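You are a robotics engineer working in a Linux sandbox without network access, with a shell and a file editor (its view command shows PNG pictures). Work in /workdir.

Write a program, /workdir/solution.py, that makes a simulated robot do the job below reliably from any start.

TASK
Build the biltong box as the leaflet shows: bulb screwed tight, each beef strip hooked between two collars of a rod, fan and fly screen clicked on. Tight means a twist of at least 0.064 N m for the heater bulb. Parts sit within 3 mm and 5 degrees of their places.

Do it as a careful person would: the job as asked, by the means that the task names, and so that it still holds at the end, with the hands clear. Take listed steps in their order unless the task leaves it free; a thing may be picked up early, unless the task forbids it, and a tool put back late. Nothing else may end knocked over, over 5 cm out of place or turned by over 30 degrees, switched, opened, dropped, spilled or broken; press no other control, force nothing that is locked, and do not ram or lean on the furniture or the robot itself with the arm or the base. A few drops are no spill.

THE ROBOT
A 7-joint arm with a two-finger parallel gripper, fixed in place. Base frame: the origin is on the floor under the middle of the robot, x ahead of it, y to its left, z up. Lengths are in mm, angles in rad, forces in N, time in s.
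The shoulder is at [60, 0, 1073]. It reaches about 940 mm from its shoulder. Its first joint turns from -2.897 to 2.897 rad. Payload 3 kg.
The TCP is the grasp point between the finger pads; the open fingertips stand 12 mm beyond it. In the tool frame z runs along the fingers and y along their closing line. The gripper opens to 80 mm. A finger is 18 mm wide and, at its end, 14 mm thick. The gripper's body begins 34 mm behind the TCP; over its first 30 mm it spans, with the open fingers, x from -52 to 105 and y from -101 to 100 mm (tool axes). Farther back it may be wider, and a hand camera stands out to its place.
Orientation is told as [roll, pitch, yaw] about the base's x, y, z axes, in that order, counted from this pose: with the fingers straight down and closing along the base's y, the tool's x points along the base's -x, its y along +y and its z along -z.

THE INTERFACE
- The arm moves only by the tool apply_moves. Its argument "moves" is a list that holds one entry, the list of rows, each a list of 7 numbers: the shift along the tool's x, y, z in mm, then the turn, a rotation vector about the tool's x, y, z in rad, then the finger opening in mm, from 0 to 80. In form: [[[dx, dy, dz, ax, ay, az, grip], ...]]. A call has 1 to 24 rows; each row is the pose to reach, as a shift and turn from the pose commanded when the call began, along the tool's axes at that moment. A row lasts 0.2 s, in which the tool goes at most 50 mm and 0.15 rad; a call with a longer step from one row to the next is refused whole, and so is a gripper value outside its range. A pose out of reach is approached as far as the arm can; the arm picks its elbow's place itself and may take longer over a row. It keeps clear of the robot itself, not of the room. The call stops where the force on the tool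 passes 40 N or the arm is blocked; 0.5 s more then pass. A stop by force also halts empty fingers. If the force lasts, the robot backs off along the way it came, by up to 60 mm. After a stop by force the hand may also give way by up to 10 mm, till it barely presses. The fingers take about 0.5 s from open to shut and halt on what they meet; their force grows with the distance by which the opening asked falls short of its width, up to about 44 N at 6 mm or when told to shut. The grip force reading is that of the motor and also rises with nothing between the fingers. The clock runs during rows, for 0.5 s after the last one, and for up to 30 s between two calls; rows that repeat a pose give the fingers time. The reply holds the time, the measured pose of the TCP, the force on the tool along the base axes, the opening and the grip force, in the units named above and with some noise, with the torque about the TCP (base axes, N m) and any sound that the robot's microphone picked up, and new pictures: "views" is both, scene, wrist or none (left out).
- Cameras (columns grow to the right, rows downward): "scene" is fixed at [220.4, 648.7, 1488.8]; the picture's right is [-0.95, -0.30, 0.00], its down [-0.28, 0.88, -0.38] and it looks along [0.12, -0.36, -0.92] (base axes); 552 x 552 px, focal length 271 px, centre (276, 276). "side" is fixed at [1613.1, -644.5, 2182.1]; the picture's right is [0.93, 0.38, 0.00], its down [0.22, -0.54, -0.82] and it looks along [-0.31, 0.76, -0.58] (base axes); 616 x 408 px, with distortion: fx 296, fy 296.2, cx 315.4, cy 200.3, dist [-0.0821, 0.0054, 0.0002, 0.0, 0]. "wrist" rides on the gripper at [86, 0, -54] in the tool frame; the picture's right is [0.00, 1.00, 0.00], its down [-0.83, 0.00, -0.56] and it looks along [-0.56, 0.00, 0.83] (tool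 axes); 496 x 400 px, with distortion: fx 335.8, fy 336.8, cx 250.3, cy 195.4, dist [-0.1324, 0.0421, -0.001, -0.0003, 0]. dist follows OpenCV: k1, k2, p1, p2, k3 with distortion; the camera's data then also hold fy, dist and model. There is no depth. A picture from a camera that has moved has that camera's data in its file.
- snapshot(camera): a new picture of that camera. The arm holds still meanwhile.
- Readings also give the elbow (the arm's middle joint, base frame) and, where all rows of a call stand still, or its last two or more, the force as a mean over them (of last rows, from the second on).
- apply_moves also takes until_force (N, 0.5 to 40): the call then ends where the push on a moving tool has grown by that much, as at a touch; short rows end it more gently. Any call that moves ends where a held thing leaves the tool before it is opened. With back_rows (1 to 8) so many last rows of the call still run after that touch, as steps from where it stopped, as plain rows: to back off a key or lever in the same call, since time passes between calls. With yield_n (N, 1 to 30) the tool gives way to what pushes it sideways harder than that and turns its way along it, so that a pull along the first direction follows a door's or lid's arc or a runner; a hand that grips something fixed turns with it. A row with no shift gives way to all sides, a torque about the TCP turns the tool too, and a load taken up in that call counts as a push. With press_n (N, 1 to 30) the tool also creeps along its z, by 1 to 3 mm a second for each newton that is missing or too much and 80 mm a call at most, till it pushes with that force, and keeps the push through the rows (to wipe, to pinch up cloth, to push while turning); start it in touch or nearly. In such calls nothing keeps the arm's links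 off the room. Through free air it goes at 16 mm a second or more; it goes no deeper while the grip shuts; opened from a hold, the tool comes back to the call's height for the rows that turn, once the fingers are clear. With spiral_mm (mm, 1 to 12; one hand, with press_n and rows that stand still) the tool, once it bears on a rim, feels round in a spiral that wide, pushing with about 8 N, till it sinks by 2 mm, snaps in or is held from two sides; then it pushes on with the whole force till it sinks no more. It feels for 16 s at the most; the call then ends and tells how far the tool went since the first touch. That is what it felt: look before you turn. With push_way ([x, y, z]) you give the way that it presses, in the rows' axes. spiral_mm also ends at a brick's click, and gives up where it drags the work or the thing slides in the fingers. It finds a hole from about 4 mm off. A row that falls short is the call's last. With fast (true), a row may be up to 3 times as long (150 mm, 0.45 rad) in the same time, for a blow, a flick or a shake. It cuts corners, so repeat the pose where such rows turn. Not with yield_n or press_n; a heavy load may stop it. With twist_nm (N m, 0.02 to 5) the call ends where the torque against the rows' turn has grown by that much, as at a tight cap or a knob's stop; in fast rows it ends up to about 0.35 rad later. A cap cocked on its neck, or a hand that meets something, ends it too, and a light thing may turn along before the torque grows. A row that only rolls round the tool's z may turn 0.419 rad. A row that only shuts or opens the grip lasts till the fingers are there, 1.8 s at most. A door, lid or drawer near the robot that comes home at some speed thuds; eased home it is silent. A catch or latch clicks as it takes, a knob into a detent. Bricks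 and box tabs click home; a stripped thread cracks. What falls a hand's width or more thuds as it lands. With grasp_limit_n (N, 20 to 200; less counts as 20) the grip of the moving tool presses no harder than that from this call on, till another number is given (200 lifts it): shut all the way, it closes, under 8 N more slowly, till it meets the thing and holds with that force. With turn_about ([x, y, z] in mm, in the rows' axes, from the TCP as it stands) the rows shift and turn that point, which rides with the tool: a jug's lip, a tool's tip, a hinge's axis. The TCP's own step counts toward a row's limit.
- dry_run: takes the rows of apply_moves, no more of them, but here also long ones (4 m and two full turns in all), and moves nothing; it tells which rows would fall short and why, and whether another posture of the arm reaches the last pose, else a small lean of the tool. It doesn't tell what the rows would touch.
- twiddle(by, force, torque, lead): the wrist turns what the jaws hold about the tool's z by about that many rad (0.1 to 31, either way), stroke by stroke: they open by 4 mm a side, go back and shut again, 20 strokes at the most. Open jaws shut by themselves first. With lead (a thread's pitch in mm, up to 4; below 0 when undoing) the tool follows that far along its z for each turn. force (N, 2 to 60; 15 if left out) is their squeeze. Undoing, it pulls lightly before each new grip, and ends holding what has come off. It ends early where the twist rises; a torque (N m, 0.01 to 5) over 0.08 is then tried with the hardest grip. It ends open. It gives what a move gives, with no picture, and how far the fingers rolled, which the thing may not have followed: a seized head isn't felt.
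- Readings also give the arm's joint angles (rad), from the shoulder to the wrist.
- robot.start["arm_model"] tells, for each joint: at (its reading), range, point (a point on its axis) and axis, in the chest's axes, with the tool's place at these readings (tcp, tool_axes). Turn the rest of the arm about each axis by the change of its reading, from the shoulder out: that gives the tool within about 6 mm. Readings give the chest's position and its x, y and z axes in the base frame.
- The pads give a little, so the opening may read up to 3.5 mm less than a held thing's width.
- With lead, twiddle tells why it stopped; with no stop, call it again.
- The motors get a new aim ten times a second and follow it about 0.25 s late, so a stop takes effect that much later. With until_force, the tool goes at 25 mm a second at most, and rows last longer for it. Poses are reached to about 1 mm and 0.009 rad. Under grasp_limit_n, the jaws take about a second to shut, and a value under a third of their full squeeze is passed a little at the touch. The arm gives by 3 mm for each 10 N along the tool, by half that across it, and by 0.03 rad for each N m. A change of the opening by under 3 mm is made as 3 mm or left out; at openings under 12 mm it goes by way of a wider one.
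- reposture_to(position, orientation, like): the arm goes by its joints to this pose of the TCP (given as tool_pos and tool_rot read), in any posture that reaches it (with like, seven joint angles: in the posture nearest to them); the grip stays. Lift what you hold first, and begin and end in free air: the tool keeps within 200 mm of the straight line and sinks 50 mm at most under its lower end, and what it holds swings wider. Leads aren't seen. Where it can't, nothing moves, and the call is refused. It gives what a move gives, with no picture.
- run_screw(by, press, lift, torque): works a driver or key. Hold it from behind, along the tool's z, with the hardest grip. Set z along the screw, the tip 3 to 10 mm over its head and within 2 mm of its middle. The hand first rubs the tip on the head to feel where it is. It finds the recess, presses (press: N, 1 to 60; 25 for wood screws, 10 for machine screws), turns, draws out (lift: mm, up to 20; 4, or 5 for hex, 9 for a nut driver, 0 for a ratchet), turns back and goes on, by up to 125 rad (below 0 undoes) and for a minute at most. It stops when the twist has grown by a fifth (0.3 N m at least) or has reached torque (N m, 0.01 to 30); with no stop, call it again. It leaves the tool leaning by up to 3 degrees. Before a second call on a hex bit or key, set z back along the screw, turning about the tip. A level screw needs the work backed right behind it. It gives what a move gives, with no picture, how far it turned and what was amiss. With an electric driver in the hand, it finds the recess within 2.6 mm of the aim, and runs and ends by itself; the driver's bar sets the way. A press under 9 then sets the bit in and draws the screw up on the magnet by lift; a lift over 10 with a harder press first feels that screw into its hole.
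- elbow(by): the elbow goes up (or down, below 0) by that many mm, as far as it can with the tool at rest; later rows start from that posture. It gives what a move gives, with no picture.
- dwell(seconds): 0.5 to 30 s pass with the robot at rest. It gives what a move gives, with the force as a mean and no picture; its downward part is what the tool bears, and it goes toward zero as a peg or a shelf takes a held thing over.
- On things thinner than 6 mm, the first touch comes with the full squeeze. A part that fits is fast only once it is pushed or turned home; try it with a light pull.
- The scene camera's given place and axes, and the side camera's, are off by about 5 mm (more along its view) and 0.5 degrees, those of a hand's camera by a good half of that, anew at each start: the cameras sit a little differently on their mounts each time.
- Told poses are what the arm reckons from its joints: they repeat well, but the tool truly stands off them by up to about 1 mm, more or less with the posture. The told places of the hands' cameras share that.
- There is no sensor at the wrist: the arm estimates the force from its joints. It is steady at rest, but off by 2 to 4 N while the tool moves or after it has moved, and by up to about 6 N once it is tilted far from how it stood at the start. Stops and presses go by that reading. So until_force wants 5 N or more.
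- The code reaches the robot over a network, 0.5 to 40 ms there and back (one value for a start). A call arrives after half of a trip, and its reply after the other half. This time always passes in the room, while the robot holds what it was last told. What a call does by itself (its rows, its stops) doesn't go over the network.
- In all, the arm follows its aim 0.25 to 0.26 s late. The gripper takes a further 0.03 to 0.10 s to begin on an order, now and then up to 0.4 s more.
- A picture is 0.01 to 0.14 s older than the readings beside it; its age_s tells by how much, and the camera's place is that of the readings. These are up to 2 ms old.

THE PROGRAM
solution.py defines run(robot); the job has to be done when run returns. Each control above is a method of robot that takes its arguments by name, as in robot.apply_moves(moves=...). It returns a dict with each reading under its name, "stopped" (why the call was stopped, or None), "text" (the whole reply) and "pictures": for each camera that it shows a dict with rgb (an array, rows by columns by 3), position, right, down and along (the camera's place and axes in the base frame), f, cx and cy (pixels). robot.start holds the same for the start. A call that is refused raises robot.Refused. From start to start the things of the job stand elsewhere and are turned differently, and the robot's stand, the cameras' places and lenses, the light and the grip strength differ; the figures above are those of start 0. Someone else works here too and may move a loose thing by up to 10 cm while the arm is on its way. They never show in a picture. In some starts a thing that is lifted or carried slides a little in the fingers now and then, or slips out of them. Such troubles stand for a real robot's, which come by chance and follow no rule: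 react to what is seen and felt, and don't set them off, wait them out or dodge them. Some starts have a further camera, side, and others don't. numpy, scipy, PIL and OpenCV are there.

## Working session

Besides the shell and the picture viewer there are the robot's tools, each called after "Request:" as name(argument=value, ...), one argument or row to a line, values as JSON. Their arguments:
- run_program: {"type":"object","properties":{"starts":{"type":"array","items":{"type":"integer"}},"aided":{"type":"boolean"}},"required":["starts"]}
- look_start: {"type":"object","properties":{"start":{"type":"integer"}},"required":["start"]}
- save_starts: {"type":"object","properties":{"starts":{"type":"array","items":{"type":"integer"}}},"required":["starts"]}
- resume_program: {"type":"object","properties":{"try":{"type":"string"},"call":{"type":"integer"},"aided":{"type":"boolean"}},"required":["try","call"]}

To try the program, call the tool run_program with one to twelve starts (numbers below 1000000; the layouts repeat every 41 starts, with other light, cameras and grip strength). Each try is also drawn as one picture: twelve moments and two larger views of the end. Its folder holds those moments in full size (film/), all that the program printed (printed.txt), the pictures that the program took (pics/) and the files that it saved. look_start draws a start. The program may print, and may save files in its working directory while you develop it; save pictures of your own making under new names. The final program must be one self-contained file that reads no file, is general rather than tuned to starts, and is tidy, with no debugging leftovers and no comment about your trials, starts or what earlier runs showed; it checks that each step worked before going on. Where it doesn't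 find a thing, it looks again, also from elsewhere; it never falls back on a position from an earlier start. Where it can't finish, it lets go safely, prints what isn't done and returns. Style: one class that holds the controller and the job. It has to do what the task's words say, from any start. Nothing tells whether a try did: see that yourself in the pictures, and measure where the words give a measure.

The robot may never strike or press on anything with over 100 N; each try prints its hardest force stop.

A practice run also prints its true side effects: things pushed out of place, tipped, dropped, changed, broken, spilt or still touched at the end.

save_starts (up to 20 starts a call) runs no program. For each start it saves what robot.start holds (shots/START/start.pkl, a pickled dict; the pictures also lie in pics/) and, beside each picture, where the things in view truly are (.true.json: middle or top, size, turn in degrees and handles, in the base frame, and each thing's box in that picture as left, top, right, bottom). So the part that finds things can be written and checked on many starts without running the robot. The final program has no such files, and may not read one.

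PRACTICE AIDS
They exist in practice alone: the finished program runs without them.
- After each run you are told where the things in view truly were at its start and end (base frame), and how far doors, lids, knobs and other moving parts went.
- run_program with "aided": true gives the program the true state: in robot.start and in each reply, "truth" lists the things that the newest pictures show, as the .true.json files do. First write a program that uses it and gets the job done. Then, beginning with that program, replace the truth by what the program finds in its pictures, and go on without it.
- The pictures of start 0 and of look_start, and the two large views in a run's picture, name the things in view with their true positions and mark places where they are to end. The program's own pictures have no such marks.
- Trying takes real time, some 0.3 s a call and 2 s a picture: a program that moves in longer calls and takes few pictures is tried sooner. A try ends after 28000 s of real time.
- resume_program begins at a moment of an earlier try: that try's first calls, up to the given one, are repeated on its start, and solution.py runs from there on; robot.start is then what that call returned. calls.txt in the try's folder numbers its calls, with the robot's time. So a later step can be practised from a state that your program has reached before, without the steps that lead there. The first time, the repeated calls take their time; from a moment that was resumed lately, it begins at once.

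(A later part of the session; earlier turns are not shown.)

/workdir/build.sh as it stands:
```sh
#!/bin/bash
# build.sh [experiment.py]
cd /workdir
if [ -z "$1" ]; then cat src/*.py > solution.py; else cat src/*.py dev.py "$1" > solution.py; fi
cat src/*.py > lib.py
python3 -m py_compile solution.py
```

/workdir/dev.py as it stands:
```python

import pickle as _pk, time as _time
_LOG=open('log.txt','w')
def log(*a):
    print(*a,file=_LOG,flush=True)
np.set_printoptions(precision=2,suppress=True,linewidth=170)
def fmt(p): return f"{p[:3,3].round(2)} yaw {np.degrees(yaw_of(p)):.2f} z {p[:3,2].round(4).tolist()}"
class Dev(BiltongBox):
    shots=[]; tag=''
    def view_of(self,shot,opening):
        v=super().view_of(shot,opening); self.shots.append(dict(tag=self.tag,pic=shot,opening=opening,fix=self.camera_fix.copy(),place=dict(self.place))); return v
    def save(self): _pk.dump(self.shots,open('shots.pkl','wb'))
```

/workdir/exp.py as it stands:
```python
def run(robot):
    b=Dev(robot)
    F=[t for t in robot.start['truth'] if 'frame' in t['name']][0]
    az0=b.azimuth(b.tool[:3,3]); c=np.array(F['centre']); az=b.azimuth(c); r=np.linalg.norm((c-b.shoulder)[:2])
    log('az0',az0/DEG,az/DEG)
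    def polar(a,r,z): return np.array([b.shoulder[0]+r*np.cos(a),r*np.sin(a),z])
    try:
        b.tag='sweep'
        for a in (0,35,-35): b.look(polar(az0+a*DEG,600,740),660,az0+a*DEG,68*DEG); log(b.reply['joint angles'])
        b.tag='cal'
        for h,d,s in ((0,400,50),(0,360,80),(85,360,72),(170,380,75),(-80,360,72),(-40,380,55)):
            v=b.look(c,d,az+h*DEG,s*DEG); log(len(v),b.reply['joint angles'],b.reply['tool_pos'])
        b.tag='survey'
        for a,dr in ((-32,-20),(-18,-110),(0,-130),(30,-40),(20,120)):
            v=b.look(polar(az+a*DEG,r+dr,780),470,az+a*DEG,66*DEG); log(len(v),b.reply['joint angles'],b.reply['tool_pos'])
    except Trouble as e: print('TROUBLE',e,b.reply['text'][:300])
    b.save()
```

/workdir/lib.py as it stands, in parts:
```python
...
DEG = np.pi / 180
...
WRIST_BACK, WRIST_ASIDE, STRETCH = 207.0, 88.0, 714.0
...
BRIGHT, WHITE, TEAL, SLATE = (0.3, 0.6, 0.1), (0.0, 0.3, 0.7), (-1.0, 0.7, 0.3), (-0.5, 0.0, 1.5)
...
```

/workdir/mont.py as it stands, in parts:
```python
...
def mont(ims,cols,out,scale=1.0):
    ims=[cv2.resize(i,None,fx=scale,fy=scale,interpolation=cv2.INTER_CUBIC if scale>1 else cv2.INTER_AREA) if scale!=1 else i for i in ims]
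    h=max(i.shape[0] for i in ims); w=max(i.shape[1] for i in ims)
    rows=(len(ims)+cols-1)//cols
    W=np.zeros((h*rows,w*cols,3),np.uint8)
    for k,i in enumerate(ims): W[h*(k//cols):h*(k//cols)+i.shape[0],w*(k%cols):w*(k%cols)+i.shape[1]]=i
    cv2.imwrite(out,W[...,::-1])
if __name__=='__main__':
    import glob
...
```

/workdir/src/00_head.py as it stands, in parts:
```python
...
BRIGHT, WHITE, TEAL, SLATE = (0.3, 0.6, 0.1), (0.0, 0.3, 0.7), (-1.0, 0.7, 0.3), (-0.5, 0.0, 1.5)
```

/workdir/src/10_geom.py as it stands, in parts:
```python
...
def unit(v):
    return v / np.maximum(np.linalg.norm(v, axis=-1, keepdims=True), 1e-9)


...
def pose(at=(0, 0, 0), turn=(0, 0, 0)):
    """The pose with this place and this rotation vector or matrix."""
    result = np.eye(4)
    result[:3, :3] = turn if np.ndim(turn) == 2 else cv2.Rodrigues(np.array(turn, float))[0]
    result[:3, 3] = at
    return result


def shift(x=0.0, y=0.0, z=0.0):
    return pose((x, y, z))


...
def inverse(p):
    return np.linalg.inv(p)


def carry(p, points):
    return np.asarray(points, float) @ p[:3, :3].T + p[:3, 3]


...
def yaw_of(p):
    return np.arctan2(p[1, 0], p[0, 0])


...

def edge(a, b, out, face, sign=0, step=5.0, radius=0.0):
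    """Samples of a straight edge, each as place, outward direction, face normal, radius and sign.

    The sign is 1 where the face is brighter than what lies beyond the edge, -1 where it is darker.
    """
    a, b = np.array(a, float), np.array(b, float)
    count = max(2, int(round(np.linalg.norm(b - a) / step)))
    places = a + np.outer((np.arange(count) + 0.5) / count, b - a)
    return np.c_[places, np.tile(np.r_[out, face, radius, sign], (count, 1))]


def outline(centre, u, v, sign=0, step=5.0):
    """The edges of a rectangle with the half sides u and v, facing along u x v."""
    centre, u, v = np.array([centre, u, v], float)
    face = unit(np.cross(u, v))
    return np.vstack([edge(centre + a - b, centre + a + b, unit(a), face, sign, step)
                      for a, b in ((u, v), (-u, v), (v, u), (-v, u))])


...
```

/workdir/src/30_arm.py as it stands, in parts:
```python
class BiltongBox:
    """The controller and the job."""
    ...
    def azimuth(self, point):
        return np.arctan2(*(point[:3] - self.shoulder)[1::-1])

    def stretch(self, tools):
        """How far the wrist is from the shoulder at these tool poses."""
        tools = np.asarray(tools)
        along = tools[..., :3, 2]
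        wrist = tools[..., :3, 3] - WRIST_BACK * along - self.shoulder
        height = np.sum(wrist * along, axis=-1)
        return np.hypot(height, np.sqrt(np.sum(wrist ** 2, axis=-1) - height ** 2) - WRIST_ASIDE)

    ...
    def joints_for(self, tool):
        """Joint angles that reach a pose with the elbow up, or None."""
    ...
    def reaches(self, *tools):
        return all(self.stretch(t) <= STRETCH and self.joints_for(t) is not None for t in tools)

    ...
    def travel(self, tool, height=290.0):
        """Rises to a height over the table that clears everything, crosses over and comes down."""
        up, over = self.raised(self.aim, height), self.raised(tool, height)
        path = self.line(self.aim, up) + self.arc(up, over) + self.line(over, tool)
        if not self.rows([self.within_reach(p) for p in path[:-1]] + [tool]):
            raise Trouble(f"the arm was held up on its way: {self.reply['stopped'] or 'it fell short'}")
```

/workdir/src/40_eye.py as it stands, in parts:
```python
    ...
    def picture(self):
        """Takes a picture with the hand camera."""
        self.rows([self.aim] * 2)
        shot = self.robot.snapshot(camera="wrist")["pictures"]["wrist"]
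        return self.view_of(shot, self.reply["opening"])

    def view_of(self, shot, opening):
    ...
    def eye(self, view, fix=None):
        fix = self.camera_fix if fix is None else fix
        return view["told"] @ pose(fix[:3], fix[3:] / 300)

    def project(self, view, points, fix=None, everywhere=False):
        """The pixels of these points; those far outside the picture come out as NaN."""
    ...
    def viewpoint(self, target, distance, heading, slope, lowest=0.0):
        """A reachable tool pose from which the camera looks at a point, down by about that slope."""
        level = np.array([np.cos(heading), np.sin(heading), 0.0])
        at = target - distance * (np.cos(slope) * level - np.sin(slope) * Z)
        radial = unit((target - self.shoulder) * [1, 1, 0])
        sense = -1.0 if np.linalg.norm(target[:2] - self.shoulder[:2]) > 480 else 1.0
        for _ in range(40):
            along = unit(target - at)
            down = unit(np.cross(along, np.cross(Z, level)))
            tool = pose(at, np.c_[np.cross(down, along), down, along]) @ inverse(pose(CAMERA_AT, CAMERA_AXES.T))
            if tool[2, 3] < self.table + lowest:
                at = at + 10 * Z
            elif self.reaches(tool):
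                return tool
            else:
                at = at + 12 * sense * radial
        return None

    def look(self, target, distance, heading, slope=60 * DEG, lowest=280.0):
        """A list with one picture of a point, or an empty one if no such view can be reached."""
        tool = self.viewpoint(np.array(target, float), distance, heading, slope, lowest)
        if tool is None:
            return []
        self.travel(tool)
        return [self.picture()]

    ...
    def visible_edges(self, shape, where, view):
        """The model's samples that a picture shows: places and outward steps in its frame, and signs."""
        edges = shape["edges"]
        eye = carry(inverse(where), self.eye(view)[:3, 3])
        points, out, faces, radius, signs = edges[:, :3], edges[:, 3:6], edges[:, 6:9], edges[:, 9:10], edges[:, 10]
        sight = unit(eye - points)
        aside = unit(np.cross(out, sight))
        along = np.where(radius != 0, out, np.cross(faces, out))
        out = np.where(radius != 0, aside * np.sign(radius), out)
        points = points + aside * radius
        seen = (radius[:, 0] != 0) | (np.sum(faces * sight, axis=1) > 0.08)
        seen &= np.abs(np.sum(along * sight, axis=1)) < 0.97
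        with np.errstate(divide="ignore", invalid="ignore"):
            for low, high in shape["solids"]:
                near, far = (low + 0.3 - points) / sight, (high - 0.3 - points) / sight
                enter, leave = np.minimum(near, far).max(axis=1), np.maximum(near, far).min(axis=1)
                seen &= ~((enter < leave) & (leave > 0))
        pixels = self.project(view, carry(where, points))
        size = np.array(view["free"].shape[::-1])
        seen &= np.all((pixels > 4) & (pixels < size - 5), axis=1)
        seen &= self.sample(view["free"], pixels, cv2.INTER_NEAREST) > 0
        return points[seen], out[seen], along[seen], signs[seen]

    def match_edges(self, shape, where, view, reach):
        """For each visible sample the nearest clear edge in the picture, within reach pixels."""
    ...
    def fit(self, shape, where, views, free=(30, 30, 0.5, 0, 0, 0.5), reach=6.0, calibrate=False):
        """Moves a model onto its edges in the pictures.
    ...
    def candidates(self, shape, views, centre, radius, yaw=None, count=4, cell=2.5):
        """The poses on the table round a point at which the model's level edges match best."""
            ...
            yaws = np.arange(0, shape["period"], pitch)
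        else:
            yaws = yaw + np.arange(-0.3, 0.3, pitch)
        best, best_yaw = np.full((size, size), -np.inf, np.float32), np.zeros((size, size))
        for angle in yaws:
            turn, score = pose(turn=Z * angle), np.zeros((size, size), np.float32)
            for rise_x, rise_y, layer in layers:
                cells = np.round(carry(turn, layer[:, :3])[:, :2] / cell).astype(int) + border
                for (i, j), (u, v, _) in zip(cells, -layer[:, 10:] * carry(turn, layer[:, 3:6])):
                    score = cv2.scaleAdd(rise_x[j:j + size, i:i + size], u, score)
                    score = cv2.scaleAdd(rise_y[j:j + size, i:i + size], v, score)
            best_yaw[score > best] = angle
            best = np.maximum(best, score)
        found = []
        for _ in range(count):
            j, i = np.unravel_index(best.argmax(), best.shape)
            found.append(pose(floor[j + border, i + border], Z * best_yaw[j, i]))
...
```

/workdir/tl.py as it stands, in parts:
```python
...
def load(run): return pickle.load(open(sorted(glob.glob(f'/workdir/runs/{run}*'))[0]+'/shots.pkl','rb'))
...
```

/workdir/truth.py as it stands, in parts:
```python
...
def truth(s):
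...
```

View /workdir/runs/008_start4/film.png

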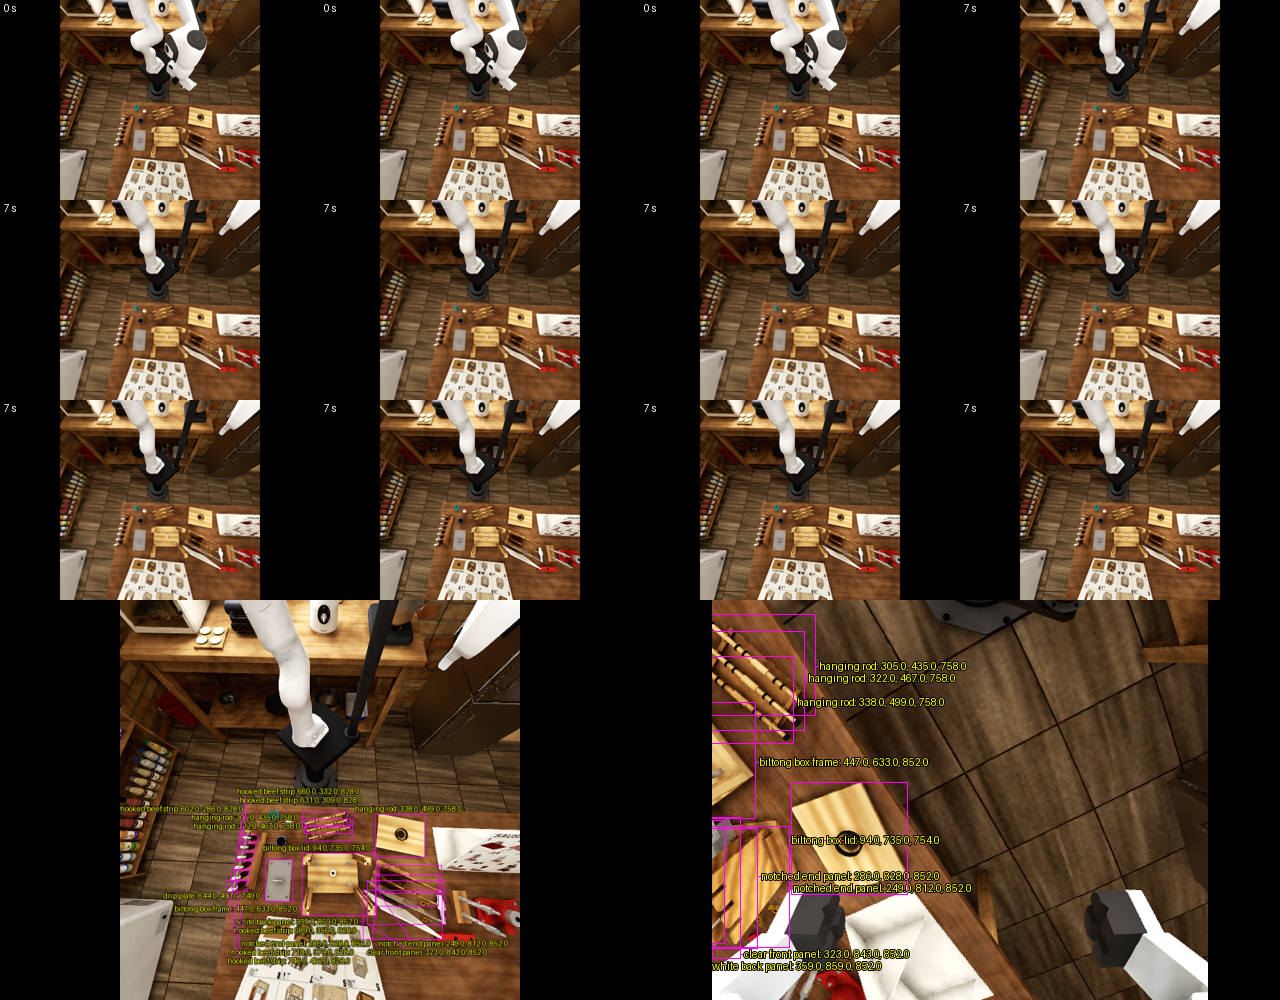

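```bash
cd /workdir
python3 - <<'E'
import re
s=open('src/10_geom.py').read()
i=s.index('def edge(')
s=s[:i]+'''def edge(a, b, out, face, sign=0, rim=False, step=5.0, radius=0.0):
    """Samples of a straight edge of a face: place, outward direction, face normal, radius, sign, rim.

    The sign is 1 where the face is brighter than what lies beyond the edge and -1 where it is darker.
    A rim counts only where it is the thing's outline.
    """
    a, b = np.array(a, float), np.array(b, float)
    count = max(2, int(round(np.linalg.norm(b - a) / step)))
    places = a + np.outer((np.arange(count) + 0.5) / count, b - a)
    return np.c_[places, np.tile(np.r_[out, face, radius, sign, rim], (count, 1))]


def block(low, high, sign=0, step=5.0):
    """The outline of a box."""
    middle, half = np.add(low, high) / 2, np.subtract(high, low) / 2
    edges = []
    for (face, out, along), s, t in itertools.product(itertools.permutations((X, Y, Z)), (1, -1), (1, -1)):
        centre = middle + half * (s * face + t * out)
        edges.append(edge(centre - half * along, centre + half * along, t * out, s * face, sign, True, step))
    return np.vstack(edges)


def ring(centre, radius, sign=0, hole=False, rim=False, face=Z, step=2.5):
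    """The outer edge of a disc, or the edge of a hole."""
    count = max(10, int(2 * np.pi * radius / step))
    angles = np.arange(count) * 2 * np.pi / count
    out = np.outer(np.cos(angles), Y) + np.outer(np.sin(angles), np.cross(face, Y))
    return np.c_[np.add(centre, radius * out), -out if hole else out,
                 np.tile(np.r_[face, 0.0, sign, rim], (count, 1))]


def barrel(a, b, radius, sign=0, step=3.0):
    """The two sides that a cylinder shows from wherever it is seen."""
    axis = unit(np.subtract(b, a))
    return np.vstack([edge(a, b, axis, 0 * Z, sign, False, step, side * radius) for side in (1, -1)])


def cylinder(a, b, radius, sign=0):
    """The outline of a cylinder along x or z."""
    axis = unit(np.subtract(b, a))
    ends = np.vstack([ring(b, radius, sign, rim=True, face=axis), ring(a, radius, sign, rim=True, face=-axis)])
    return np.vstack([barrel(a, b, radius, sign), ends, ends[:, [0, 1, 2, 6, 7, 8, 3, 4, 5, 9, 10, 11]]])


def moved(p, samples):
    turn = p[:3, :3].T
    return np.c_[carry(p, samples[:, :3]), samples[:, 3:6] @ turn, samples[:, 6:9] @ turn, samples[:, 9:]]


def mirrored(*edges, axes=(0, 1)):
    samples = np.vstack(edges)
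    for axis in axes:
        samples = np.vstack([samples, moved(np.diag(1.0 - 2 * np.eye(4)[axis]), samples)])
    return samples


def model(*edges, colour=BRIGHT, period=np.pi, solids=()):
    """A thing's edges, the turn after which it looks the same, and the boxes that hide edges."""
    return dict(edges=np.vstack(edges), colour=np.array(colour, np.float32), period=period,
                solids=np.array(solids, float).reshape(-1, 2, 3))

'''
open('src/10_geom.py','w').write(s)
s=open('src/40_eye.py').read()
s=s.replace("""        seen &= np.abs(np.sum(along * sight, axis=1)) < 0.97
""","""        seen &= (edges[:, 11] == 0) | (np.sum(out * sight, axis=1) < 0.02)
        seen &= np.abs(np.sum(along * sight, axis=1)) < 0.97
""")
s=s.replace("""        edges = shape["edges"]
        edges = edges[(edges[:, 8] > 0.9) & (edges[:, 10] != 0)]
""","""        edges = shape["edges"].copy()
        lying = (edges[:, 9] != 0) & (edges[:, 5] == 0)
        edges[lying, 3:6] = np.cross(edges[lying, 3:6], Z) * np.sign(edges[lying, 9:10])
        edges[lying, :3] += edges[lying, 3:6] * np.abs(edges[lying, 9:10])
        edges = edges[(lying | (edges[:, 8] > 0.999)) & (edges[:, 10] != 0)]
""")
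s=s.replace("-layer[:, 10:] *","-layer[:, 10:11] *")
s=s.replace("""        self.travel(tool)
        return [self.picture()]""","""        self.travel(tool)
        return [self.picture()]""")
s=s.replace("        for _ in range(40):\n            along","        for _ in range(40):\n            along")
open('src/40_eye.py','w').write(s)
s=open('src/30_arm.py').read()
s=s.replace("""        return all(self.stretch(t) <= STRETCH and self.joints_for(t) is not None for t in tools)""","""        return all(self.stretch(t) <= STRETCH and abs(self.azimuth(t[:3, 3])) < 100 * DEG
                   and self.joints_for(t) is not None for t in tools)""")
open('src/30_arm.py','w').write(s)
E
./build.sh; cat > off.py <<'E'
from lib import *
import pickle,glob
from mont import mont
from truth import truth
from scipy.optimize import minimize
np.set_printoptions(precision=2,suppress=True,linewidth=170)
def fmt(p): return f"{p[:3,3].round(2)} yaw {np.degrees(yaw_of(p)):.2f} z {p[:3,2].round(4).tolist()}"
class R: pass
def ctl(start):
    r=R(); r.start=pickle.load(open(f'/workdir/shots/{start%41 if start%41<20 else 0}/start.pkl','rb')); return BiltongBox(r)
def openrun(pat):
    d=sorted(glob.glob(f'/workdir/runs/{pat}*'))[0]; st=int(d.split('start')[-1]); b=ctl(st)
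    S=pickle.load(open(d+'/shots.pkl','rb')); V=[b.view_of(s['pic'],s.get('opening',80)) for s in S]
    for v,s in zip(V,S): v['tag']=s['tag']; v['shot']=s
    if 'fix' in S[-1]: b.camera_fix=S[-1]['fix']
    return b,V,st
def tp(t): return pose([*t['centre'][:2],740],Z*t['yaw']*DEG)
def draw(b,v,items,scale=2,crop=False):
    im=cv2.resize(v['rgb'].astype(np.uint8),None,fx=scale,fy=scale,interpolation=cv2.INTER_CUBIC); al=[]
    for shape,where in items:
        pts=b.visible_edges(shape,where,v)[0]
        if not len(pts): continue
        m=b.match_edges(shape,where,v,1.5); px=b.project(v,carry(where,pts)); ok=(m['weight']>0)&(np.abs(np.sum(px*m['normal'],1)-m['goal'])<0.9); al.append(px)
        for p,o in zip(px,ok): cv2.circle(im,tuple(np.round(((p+.5)*scale-.5)*16).astype(int)),14,(0,255,0) if o else (255,0,255),-1,cv2.LINE_AA,4)
    if crop and al:
        c=(np.vstack(al).max(0)+np.vstack(al).min(0))/2*scale; x=int(np.clip(c[0]-crop/2,0,im.shape[1]-crop)); y=int(np.clip(c[1]-crop/2,0,im.shape[0]-crop)); im=im[y:y+crop,x:x+crop]
    return im[::-1,::-1].copy()
def dims(b,build,x0,where,views,free=(30,30,0,0,0,.5),span=3.0,rounds=3):
    x=np.array(x0,float)
    def score(x,w,sig):
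        sh=build(*x); t=n=0
        for v in views:
            m=b.match_edges(sh,w,v,2.5)
            if m:
                r=np.sum(b.project(v,carry(w,m['points']))*m['normal'],1)-m['goal']; t+=np.sum(m['weight']*np.exp(-.5*(r/sig)**2)); n+=len(r)
        return t/max(n,1)
    for k in range(rounds):
        where,q=b.fit(build(*x),where,views,free,4)
        for i in range(len(x)):
            g=np.linspace(-1,1,13)*span/2.5**k; sc=[score(x+d*np.eye(len(x))[i],where,1.0) for d in g]; x[i]+=g[np.argmax(sc)]
    where,q=b.fit(build(*x),where,views,free,3)
    return x,where,q
E
cat > t1.py <<'E'
from off import *
def frame(g=2.4,zb=24,zs=39,rs=12,rh=7,z0=4):
    post=[block((88,58,zb),(110,80,224),1,8)]
    post[0]=post[0][(post[0][:,2]>zb+1)&((post[0][:,2]<223)|(post[0][:,0]>109)|(post[0][:,1]>79))]
    for s in (1,-1):
        post+=[edge((99+s*g,58,zb+10),(99+s*g,58,224),-s*X,-Y,1,step=12),edge((88,69+s*g,zb+10),(88,69+s*g,224),-s*Y,-X,1,step=12),
          edge((99+s*g,59,224),(99+s*g,64,224),-s*X,Z,1,step=2),edge((89,69+s*g,224),(94,69+s*g,224),-s*Y,Z,1,step=2)]
    base=block((-110,-80,z0),(110,80,zb),1); base=base[(base[:,2]<zb)|(np.abs(base[:,0])<87)|(np.abs(base[:,1])<57)]
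    return model(mirrored(*post),base,ring((0,0,zs),rs,1,rim=True),ring((0,0,zs),rh,1,hole=True),solids=[[(min(sx*88,sx*110),min(sy*58,sy*80),0),(max(sx*88,sx*110),max(sy*58,sy*80),224)] for sx in (1,-1) for sy in (1,-1)])
if __name__=='__main__':
  import time
  for run in ('006','008_start10','008_start14','008_start3'):
    b,V,st=openrun(run); w=tp(truth(st)['biltong box frame'][0])@shift(y=1.5); vs=[v for v in V if v['tag'] in('cal','frame','post')]
    t=time.time()
    w,q=b.fit(frame(),w,vs,reach=8); print(run,fmt(w),q)
    for k in range(2): w,q=b.fit(frame(),w,vs,(30,30,1,0,0,.5),reach=5,calibrate=True); print('  ',fmt(w),round(q,2),b.camera_fix,time.time()-t)
    print('  per view',[ (inverse(w)@b.fit(frame(),w,[v],(30,30,0,0,0,.5),3)[0])[:2,3].round(1).tolist() for v in vs])
    if run=='006':
        print(dims(b,frame,[2.4,24,39,12,7,4],w,vs,span=1.5)[0]); np.save('fix006.npy',b.camera_fix)
E
python3 t1.py
```

```text
006 [490.74 347.29 740.78] yaw -50.70 z [0.0, 0.0, 1.0] 0.7332939089296274
   [490.78 347.02 739.59] yaw -50.92 z [0.0, 0.0, 1.0] 0.89 [-0.63  0.6   2.32  1.07  0.03  0.62] 0.5424110889434814
   [490.78 347.02 739.52] yaw -50.92 z [0.0, 0.0, 1.0] 0.89 [-0.63  0.59  2.37  1.08  0.03  0.62] 0.8280942440032959
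  per view [[0.1, 0.0], [0.5, 0.1], [0.0, -0.1], [-0.2, -0.2], [-0.3, -0.0], [-0.2, 0.2], [0.1, 0.4], [0.1, -0.0]]
[ 2.4  23.23 40.4  13.21  7.04  3.86]
008_start10 [ 371.01 -391.84  739.24] yaw -137.51 z [0.0, 0.0, 1.0] 0.35350101971447995
   [ 371.48 -393.86  740.17] yaw -137.24 z [0.0, 0.0, 1.0] 0.8 [-0.64  2.07  4.7  -0.52  0.6  -1.99] 0.3999333381652832
   [ 371.48 -393.86  740.28] yaw -137.24 z [0.0, 0.0, 1.0] 0.8 [-0.62  2.08  4.61 -0.54  0.59 -1.95] 0.6230647563934326
  per view [[0.2, -0.1], [-0.2, -0.1], [-0.1, 0.0], [0.0, -0.1], [-0.1, 0.1], [-0.1, 0.0]]
008_start14 [552.12 -40.59 737.36] yaw 10.08 z [0.0, 0.0, 1.0] 0.49712643678160917
   [551.62 -42.4  739.7 ] yaw 9.51 z [0.0, 0.0, 1.0] 0.83 [-1.16  4.08 -3.    0.94 -0.64  0.56] 0.3893773555755615
   [551.62 -42.39 740.  ] yaw 9.51 z [0.0, 0.0, 1.0] 0.83 [-1.15  4.1  -3.25  0.88 -0.65  0.56] 0.6033511161804199
  per view [[0.2, 0.1], [0.0, -0.0], [0.0, -0.3], [-0.1, 0.0], [-0.1, 0.1], [-0.1, 0.0]]
008_start3 [468.03 453.11 740.3 ] yaw 139.63 z [0.0, 0.0, 1.0] 0.49861973775017254
   [468.7  453.03 740.19] yaw 140.07 z [0.0, 0.0, 1.0] 0.81 [ 2.03 -0.22  5.06 -0.69 -0.99  0.31] 0.45496511459350586
   [468.7  453.03 740.17] yaw 140.07 z [0.0, 0.0, 1.0] 0.81 [ 2.03 -0.22  5.07 -0.69 -0.99  0.31] 0.7048294544219971
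  per view [[0.1, -0.0], [-0.1, -0.0], [0.0, -0.1], [0.0, 0.0], [0.1, 0.0], [0.1, 0.1]]
```

```bash
cd /workdir; cat > t2.py <<'E'
from off import *
b,V,st=openrun('006'); b.camera_fix=np.load('fix006.npy'); T=truth(9)
def show(name,build,x0,w,idx,free=(30,30,0,0,0,.5),span=3.0,reach=6):
    vs=[V[i] for i in idx]; w,q=b.fit(build(*x0),w,vs,free,reach); x,w,q=dims(b,build,x0,w,vs,free,span); print(name,x,fmt(w),round(q,2))
    return [draw(b,v,[(build(*x),w)],2,400) for v in vs[:2]]
ims=[]
def lid(z1,z0,ro,ri,zr): return model(block((-110,-80,z0),(110,80,z1),1),ring((0,0,zr),ro,-1,rim=True),ring((0,0,z1),ro,-1)[:0],barrel((0,0,z1),(0,0,zr),ro,-1),ring((0,0,zr),ri,0,hole=True))
ims+=show('lid',lid,[18,8,28,24.3,28],tp(T['biltong box lid'][0]),[12,11,7,10,9])
def plate(z,hx,hy,r,hw,hl,hz): return model(block((-83,-53,0),(83,53,z),1),mirrored(ring((hx,hy,z),r,1,hole=True)),block((-hw,-hl,z),(hw,hl,hz),0),colour=WHITE)
ims+=show('plate',plate,[3,68,39.5,3.7,3,20,19],tp(T['drip plate'][0]),[22,14,18,19,5,0],span=1.5)
def rod(z,r,rc,x0,c1,c2,t,rg,lg):
    return model(mirrored(barrel((lg+1,0,z),(c1-3,0,z),r,1),barrel((c2+3,0,z),(70,0,z),r,1),barrel((83,0,z),(101,0,z),r,1),cylinder((x0,0,z),(111,0,z),rc,-1),cylinder((c1-t,0,z),(c1+t,0,z),rc,-1),cylinder((c2-t,0,z),(c2+t,0,z),rc,-1),axes=(0,)),barrel((-lg,0,z),(lg,0,z),rg,1))
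ims+=show('rod',rod,[18,4,7,103,34,50,1.5,6,15],tp(T['hanging rod'][1]),[13,6,7,1,0],span=1.2)
def bulb(r,z0,z1,rt,zt): return model(barrel((0,0,z0),(0,0,z1),r,1),ring((0,0,zt),rt,1,rim=True),colour=WHITE,period=0)
ims+=show('bulb',bulb,[13,34,46,10,53],pose((484,122,740)),[14,4,5,0,15,16],(30,30,0,0,0,0),span=5,reach=12)
def fan(r,h,ri): return model(cylinder((0,0,0),(0,0,h),r,1),ring((0,0,h),ri,1,hole=True),colour=SLATE,period=0)
ims+=show('fan',fan,[24,30,21],pose((510,40,740)),[15,16,14,0,19],(30,30,0,0,0,0),reach=12)
def scr(r,h): return model(cylinder((0,0,0),(0,0,h),r,1),colour=TEAL,period=0)
ims+=show('screen',scr,[25,11],pose((555,-34,740)),[17,15,16,19],(30,30,0,0,0,0),reach=12)
mont(ims,4,'v/m.png')
E
python3 t2.py
```

```text
lid [16.88  7.8  28.3  28.38 28.02] [160.39 475.45 740.  ] yaw -44.04 z [0.0, 0.0, 1.0] 0.87
plate [ 2.81 68.06 39.96  3.7   3.38 20.95 19.04] [625.93 208.   740.  ] yaw 47.07 z [0.0, 0.0, 1.0] 0.73
rod [ 17.62   3.8    6.36 103.48  34.34  50.33   1.34   5.85  15.77] [329.65 247.35 740.  ] yaw -27.95 z [0.0, 0.0, 1.0] 0.9
bulb [ 6.87 37.73 43.23  9.8  53.2 ] [486.82 127.36 740.  ] yaw 0.00 z [0.0, 0.0, 1.0] 0.3
fan [21.92 33.14 21.  ] [510.09  39.76 740.  ] yaw 0.00 z [0.0, 0.0, 1.0] 0.1
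screen [23.18 10.84] [555.59 -34.99 740.  ] yaw 0.00 z [0.0, 0.0, 1.0] 0.16
```

View /workdir/v/m.png

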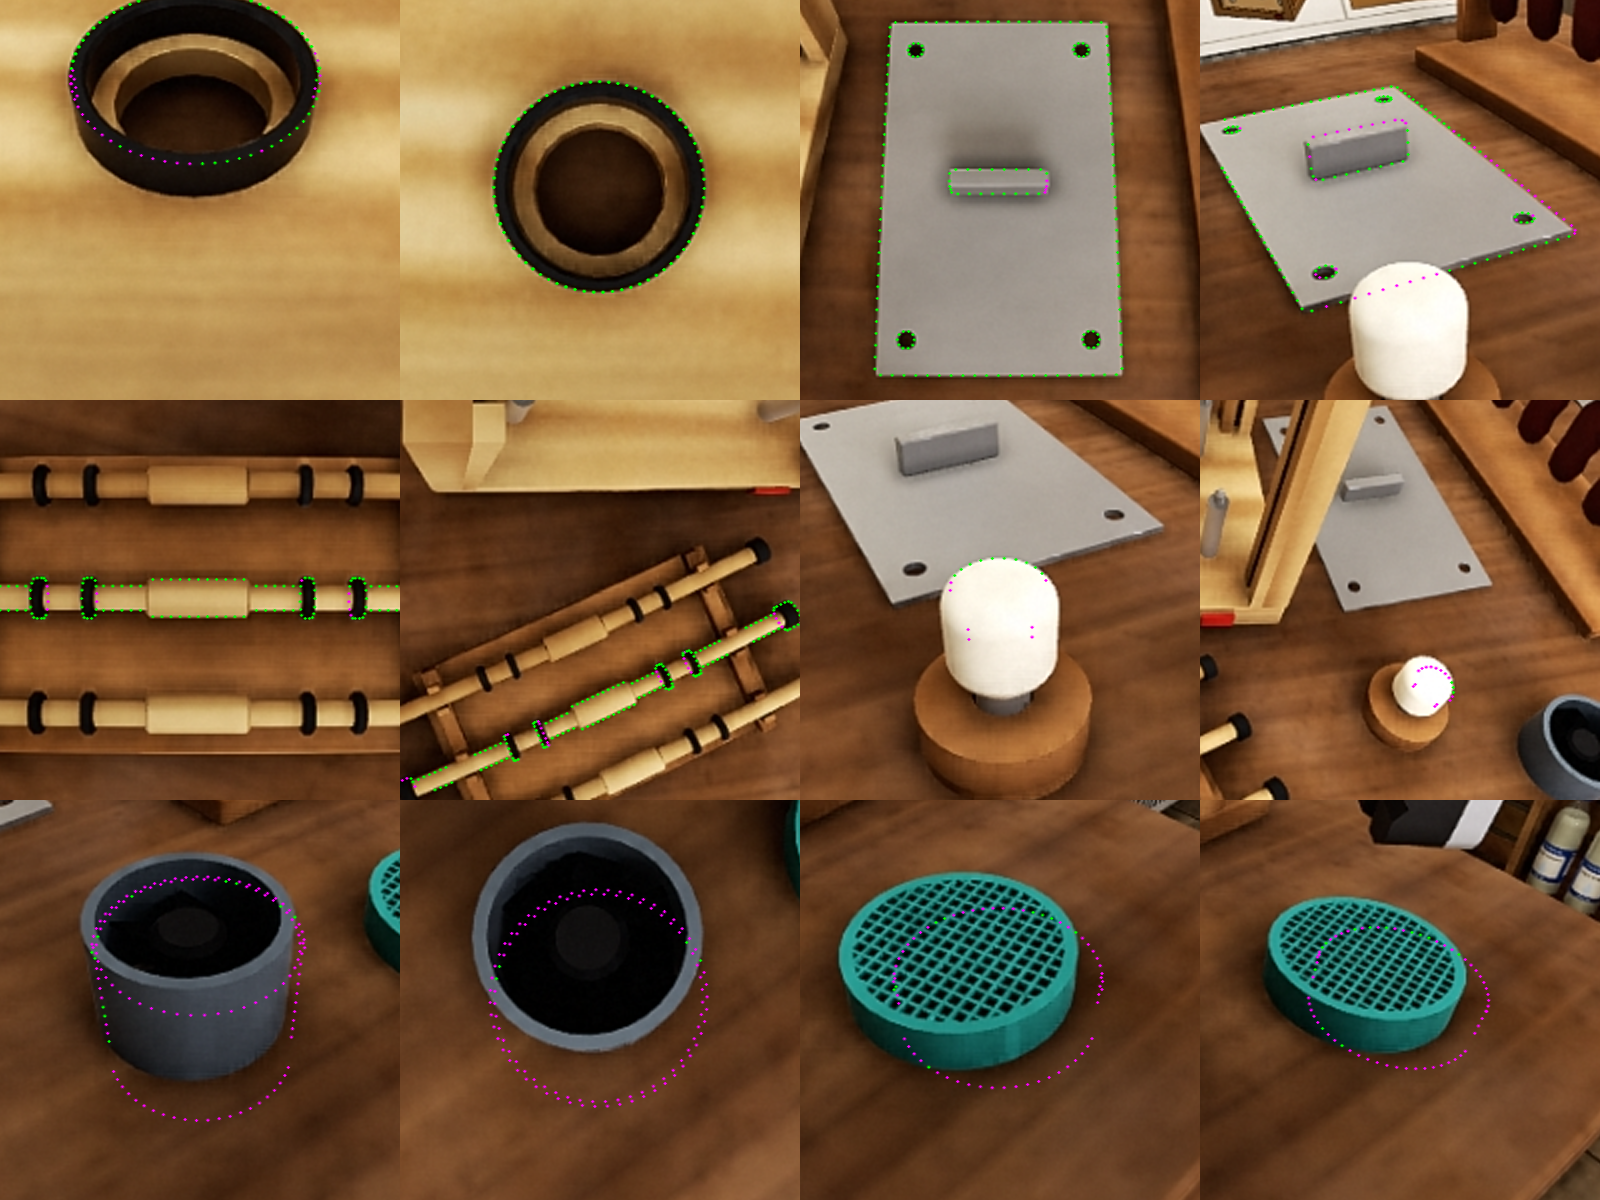

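```bash
cd /workdir; cat > t2.py <<'E'
from off import *
b,V,st=openrun('006'); b.camera_fix=np.load('fix006.npy'); T=truth(9)
def show(name,build,x0,w,idx,free=(30,30,0,0,0,.5),span=3.0,reach=6,seed=False,sc=2):
    vs=[V[i] for i in idx]
    if seed: w=b.candidates(build(*x0),vs,w[:3,3],30,count=1)[0]
    w,q=b.fit(build(*x0),w,vs,free,reach); x,w,q=dims(b,build,x0,w,vs,free,span); print(name,x,fmt(w),round(q,2))
    return [draw(b,v,[(build(*x),w)],sc,400) for v in vs[:2]]
ims=[]
def bulb(r,rt,zt,rb,zb): return model(barrel((0,0,zb+2),(0,0,zt-3),r,1),ring((0,0,zt),rt,1,rim=True),moved(np.eye(4),cylinder((0,0,zb),(0,0,99),rb,1))[(lambda e:(e[:,2]==zb))(cylinder((0,0,zb),(0,0,99),rb,1))],colour=WHITE,period=0)
ims+=show('bulb',bulb,[13,12,54,12,34],pose((490,122,740)),[14,5,4,0,15,16],(30,30,0,0,0,0),span=4,reach=8,seed=True)
def hold(r,h): return model(cylinder((0,0,0),(0,0,h),r,0),period=0)
def fan(r,h,ri): return model(cylinder((0,0,0),(0,0,h),r,1),ring((0,0,h),ri,1,hole=True),colour=SLATE,period=0)
ims+=show('fan',fan,[24,30,21],pose((510,40,740)),[15,16,14,0,19],(30,30,0,0,0,0),reach=8,seed=True)[:1]
def scr(r,h): return model(cylinder((0,0,0),(0,0,h),r,1),colour=TEAL,period=0)
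ims+=show('screen',scr,[25,11],pose((555,-34,740)),[17,15,16,19],(30,30,0,0,0,0),reach=8,seed=True)[:1]
def hook(t,w,z0,z1,y0,y1,s0,s1): return model(block((-t,-w,z0),(t,w,z1),1,2),block((-t,y0,s0),(t,y1,s1),1,3),colour=WHITE)
ims+=show('hook',hook,[3,7,132,148,7,10,108,128],tp(T['hooked beef strip'][1]),[21,20,19,18],span=1.5,sc=3)
def stand(l,w,h,u0,u1,uw,uh,zb): return model(block((-l,-w,0),(l,w,h),1),mirrored(block((u0,-uw,h),(u1,uw,uh),1),axes=(0,)),barrel((-u0,0,zb),(u0,0,zb),4,0))
ims+=show('stand',stand,[125,35,10,111,119,12,132,122],tp(T['hooked beef strip'][2])@shift(x=18.5),[20,18,19,21,22,14,15],span=5,reach=10,sc=1)
def rack(w,y0,y1,h,wl,wy,wh): return model(block((-w,y0,0),(w,y1,h),0),block((-wl,wy,h),(wl,-62.5,wh),0))
ims+=show('rack',rack,[70,-85,85,12,48,-70,42],tp(T['notched end panel'][1])@shift(y=22),[8,9,6,5,1,0,12,7],span=5,reach=10,sc=1)
def cradle(l,w,h): return model(block((-l,-w,0),(l,w,h),1))
ims+=show('cradle',cradle,[80,50,6],tp(T['hanging rod'][1]),[13,6,7,1],span=5,reach=10,sc=1)[:1]
ims+=show('holder',hold,[20,16],pose((491,121,740)),[14,16,15,4,5],(30,30,0,0,0,0),span=4,reach=8)[:1]
mont(ims,4,'v/m.png')
E
python3 t2.py
```

```text
bulb [13.   11.87 53.04 11.63 32.75] [492.33 133.56 740.  ] yaw 0.00 z [0.0, 0.0, 1.0] 0.43
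fan [24.12 29.5  20.92] [522.94  44.52 740.  ] yaw 0.00 z [0.0, 0.0, 1.0] 0.87
screen [25.2  11.16] [553.57 -26.76 740.  ] yaw 0.00 z [0.0, 0.0, 1.0] 0.24
hook [  2.96   6.91 132.75 147.85   6.52   9.69 107.65 127.71] [678.69  75.65 740.  ] yaw 49.66 z [0.0, 0.0, 1.0] 0.82
stand [119.2   39.4   11.67 111.37 119.6   11.53 132.7  125.33] [712.93 116.64 740.  ] yaw 50.18 z [0.0, 0.0, 1.0] 0.39
rack [ 69.67 -84.3   80.57   9.8   46.9  -70.47  41.97] [358.67 577.01 740.  ] yaw -15.63 z [0.0, 0.0, 1.0] 0.5
cradle [80.   49.5   5.67] [325.6  248.84 740.  ] yaw -27.94 z [0.0, 0.0, 1.0] 0.7
holder [16.59 17.39] [491.43 124.38 740.  ] yaw 0.00 z [0.0, 0.0, 1.0] 0.34
```

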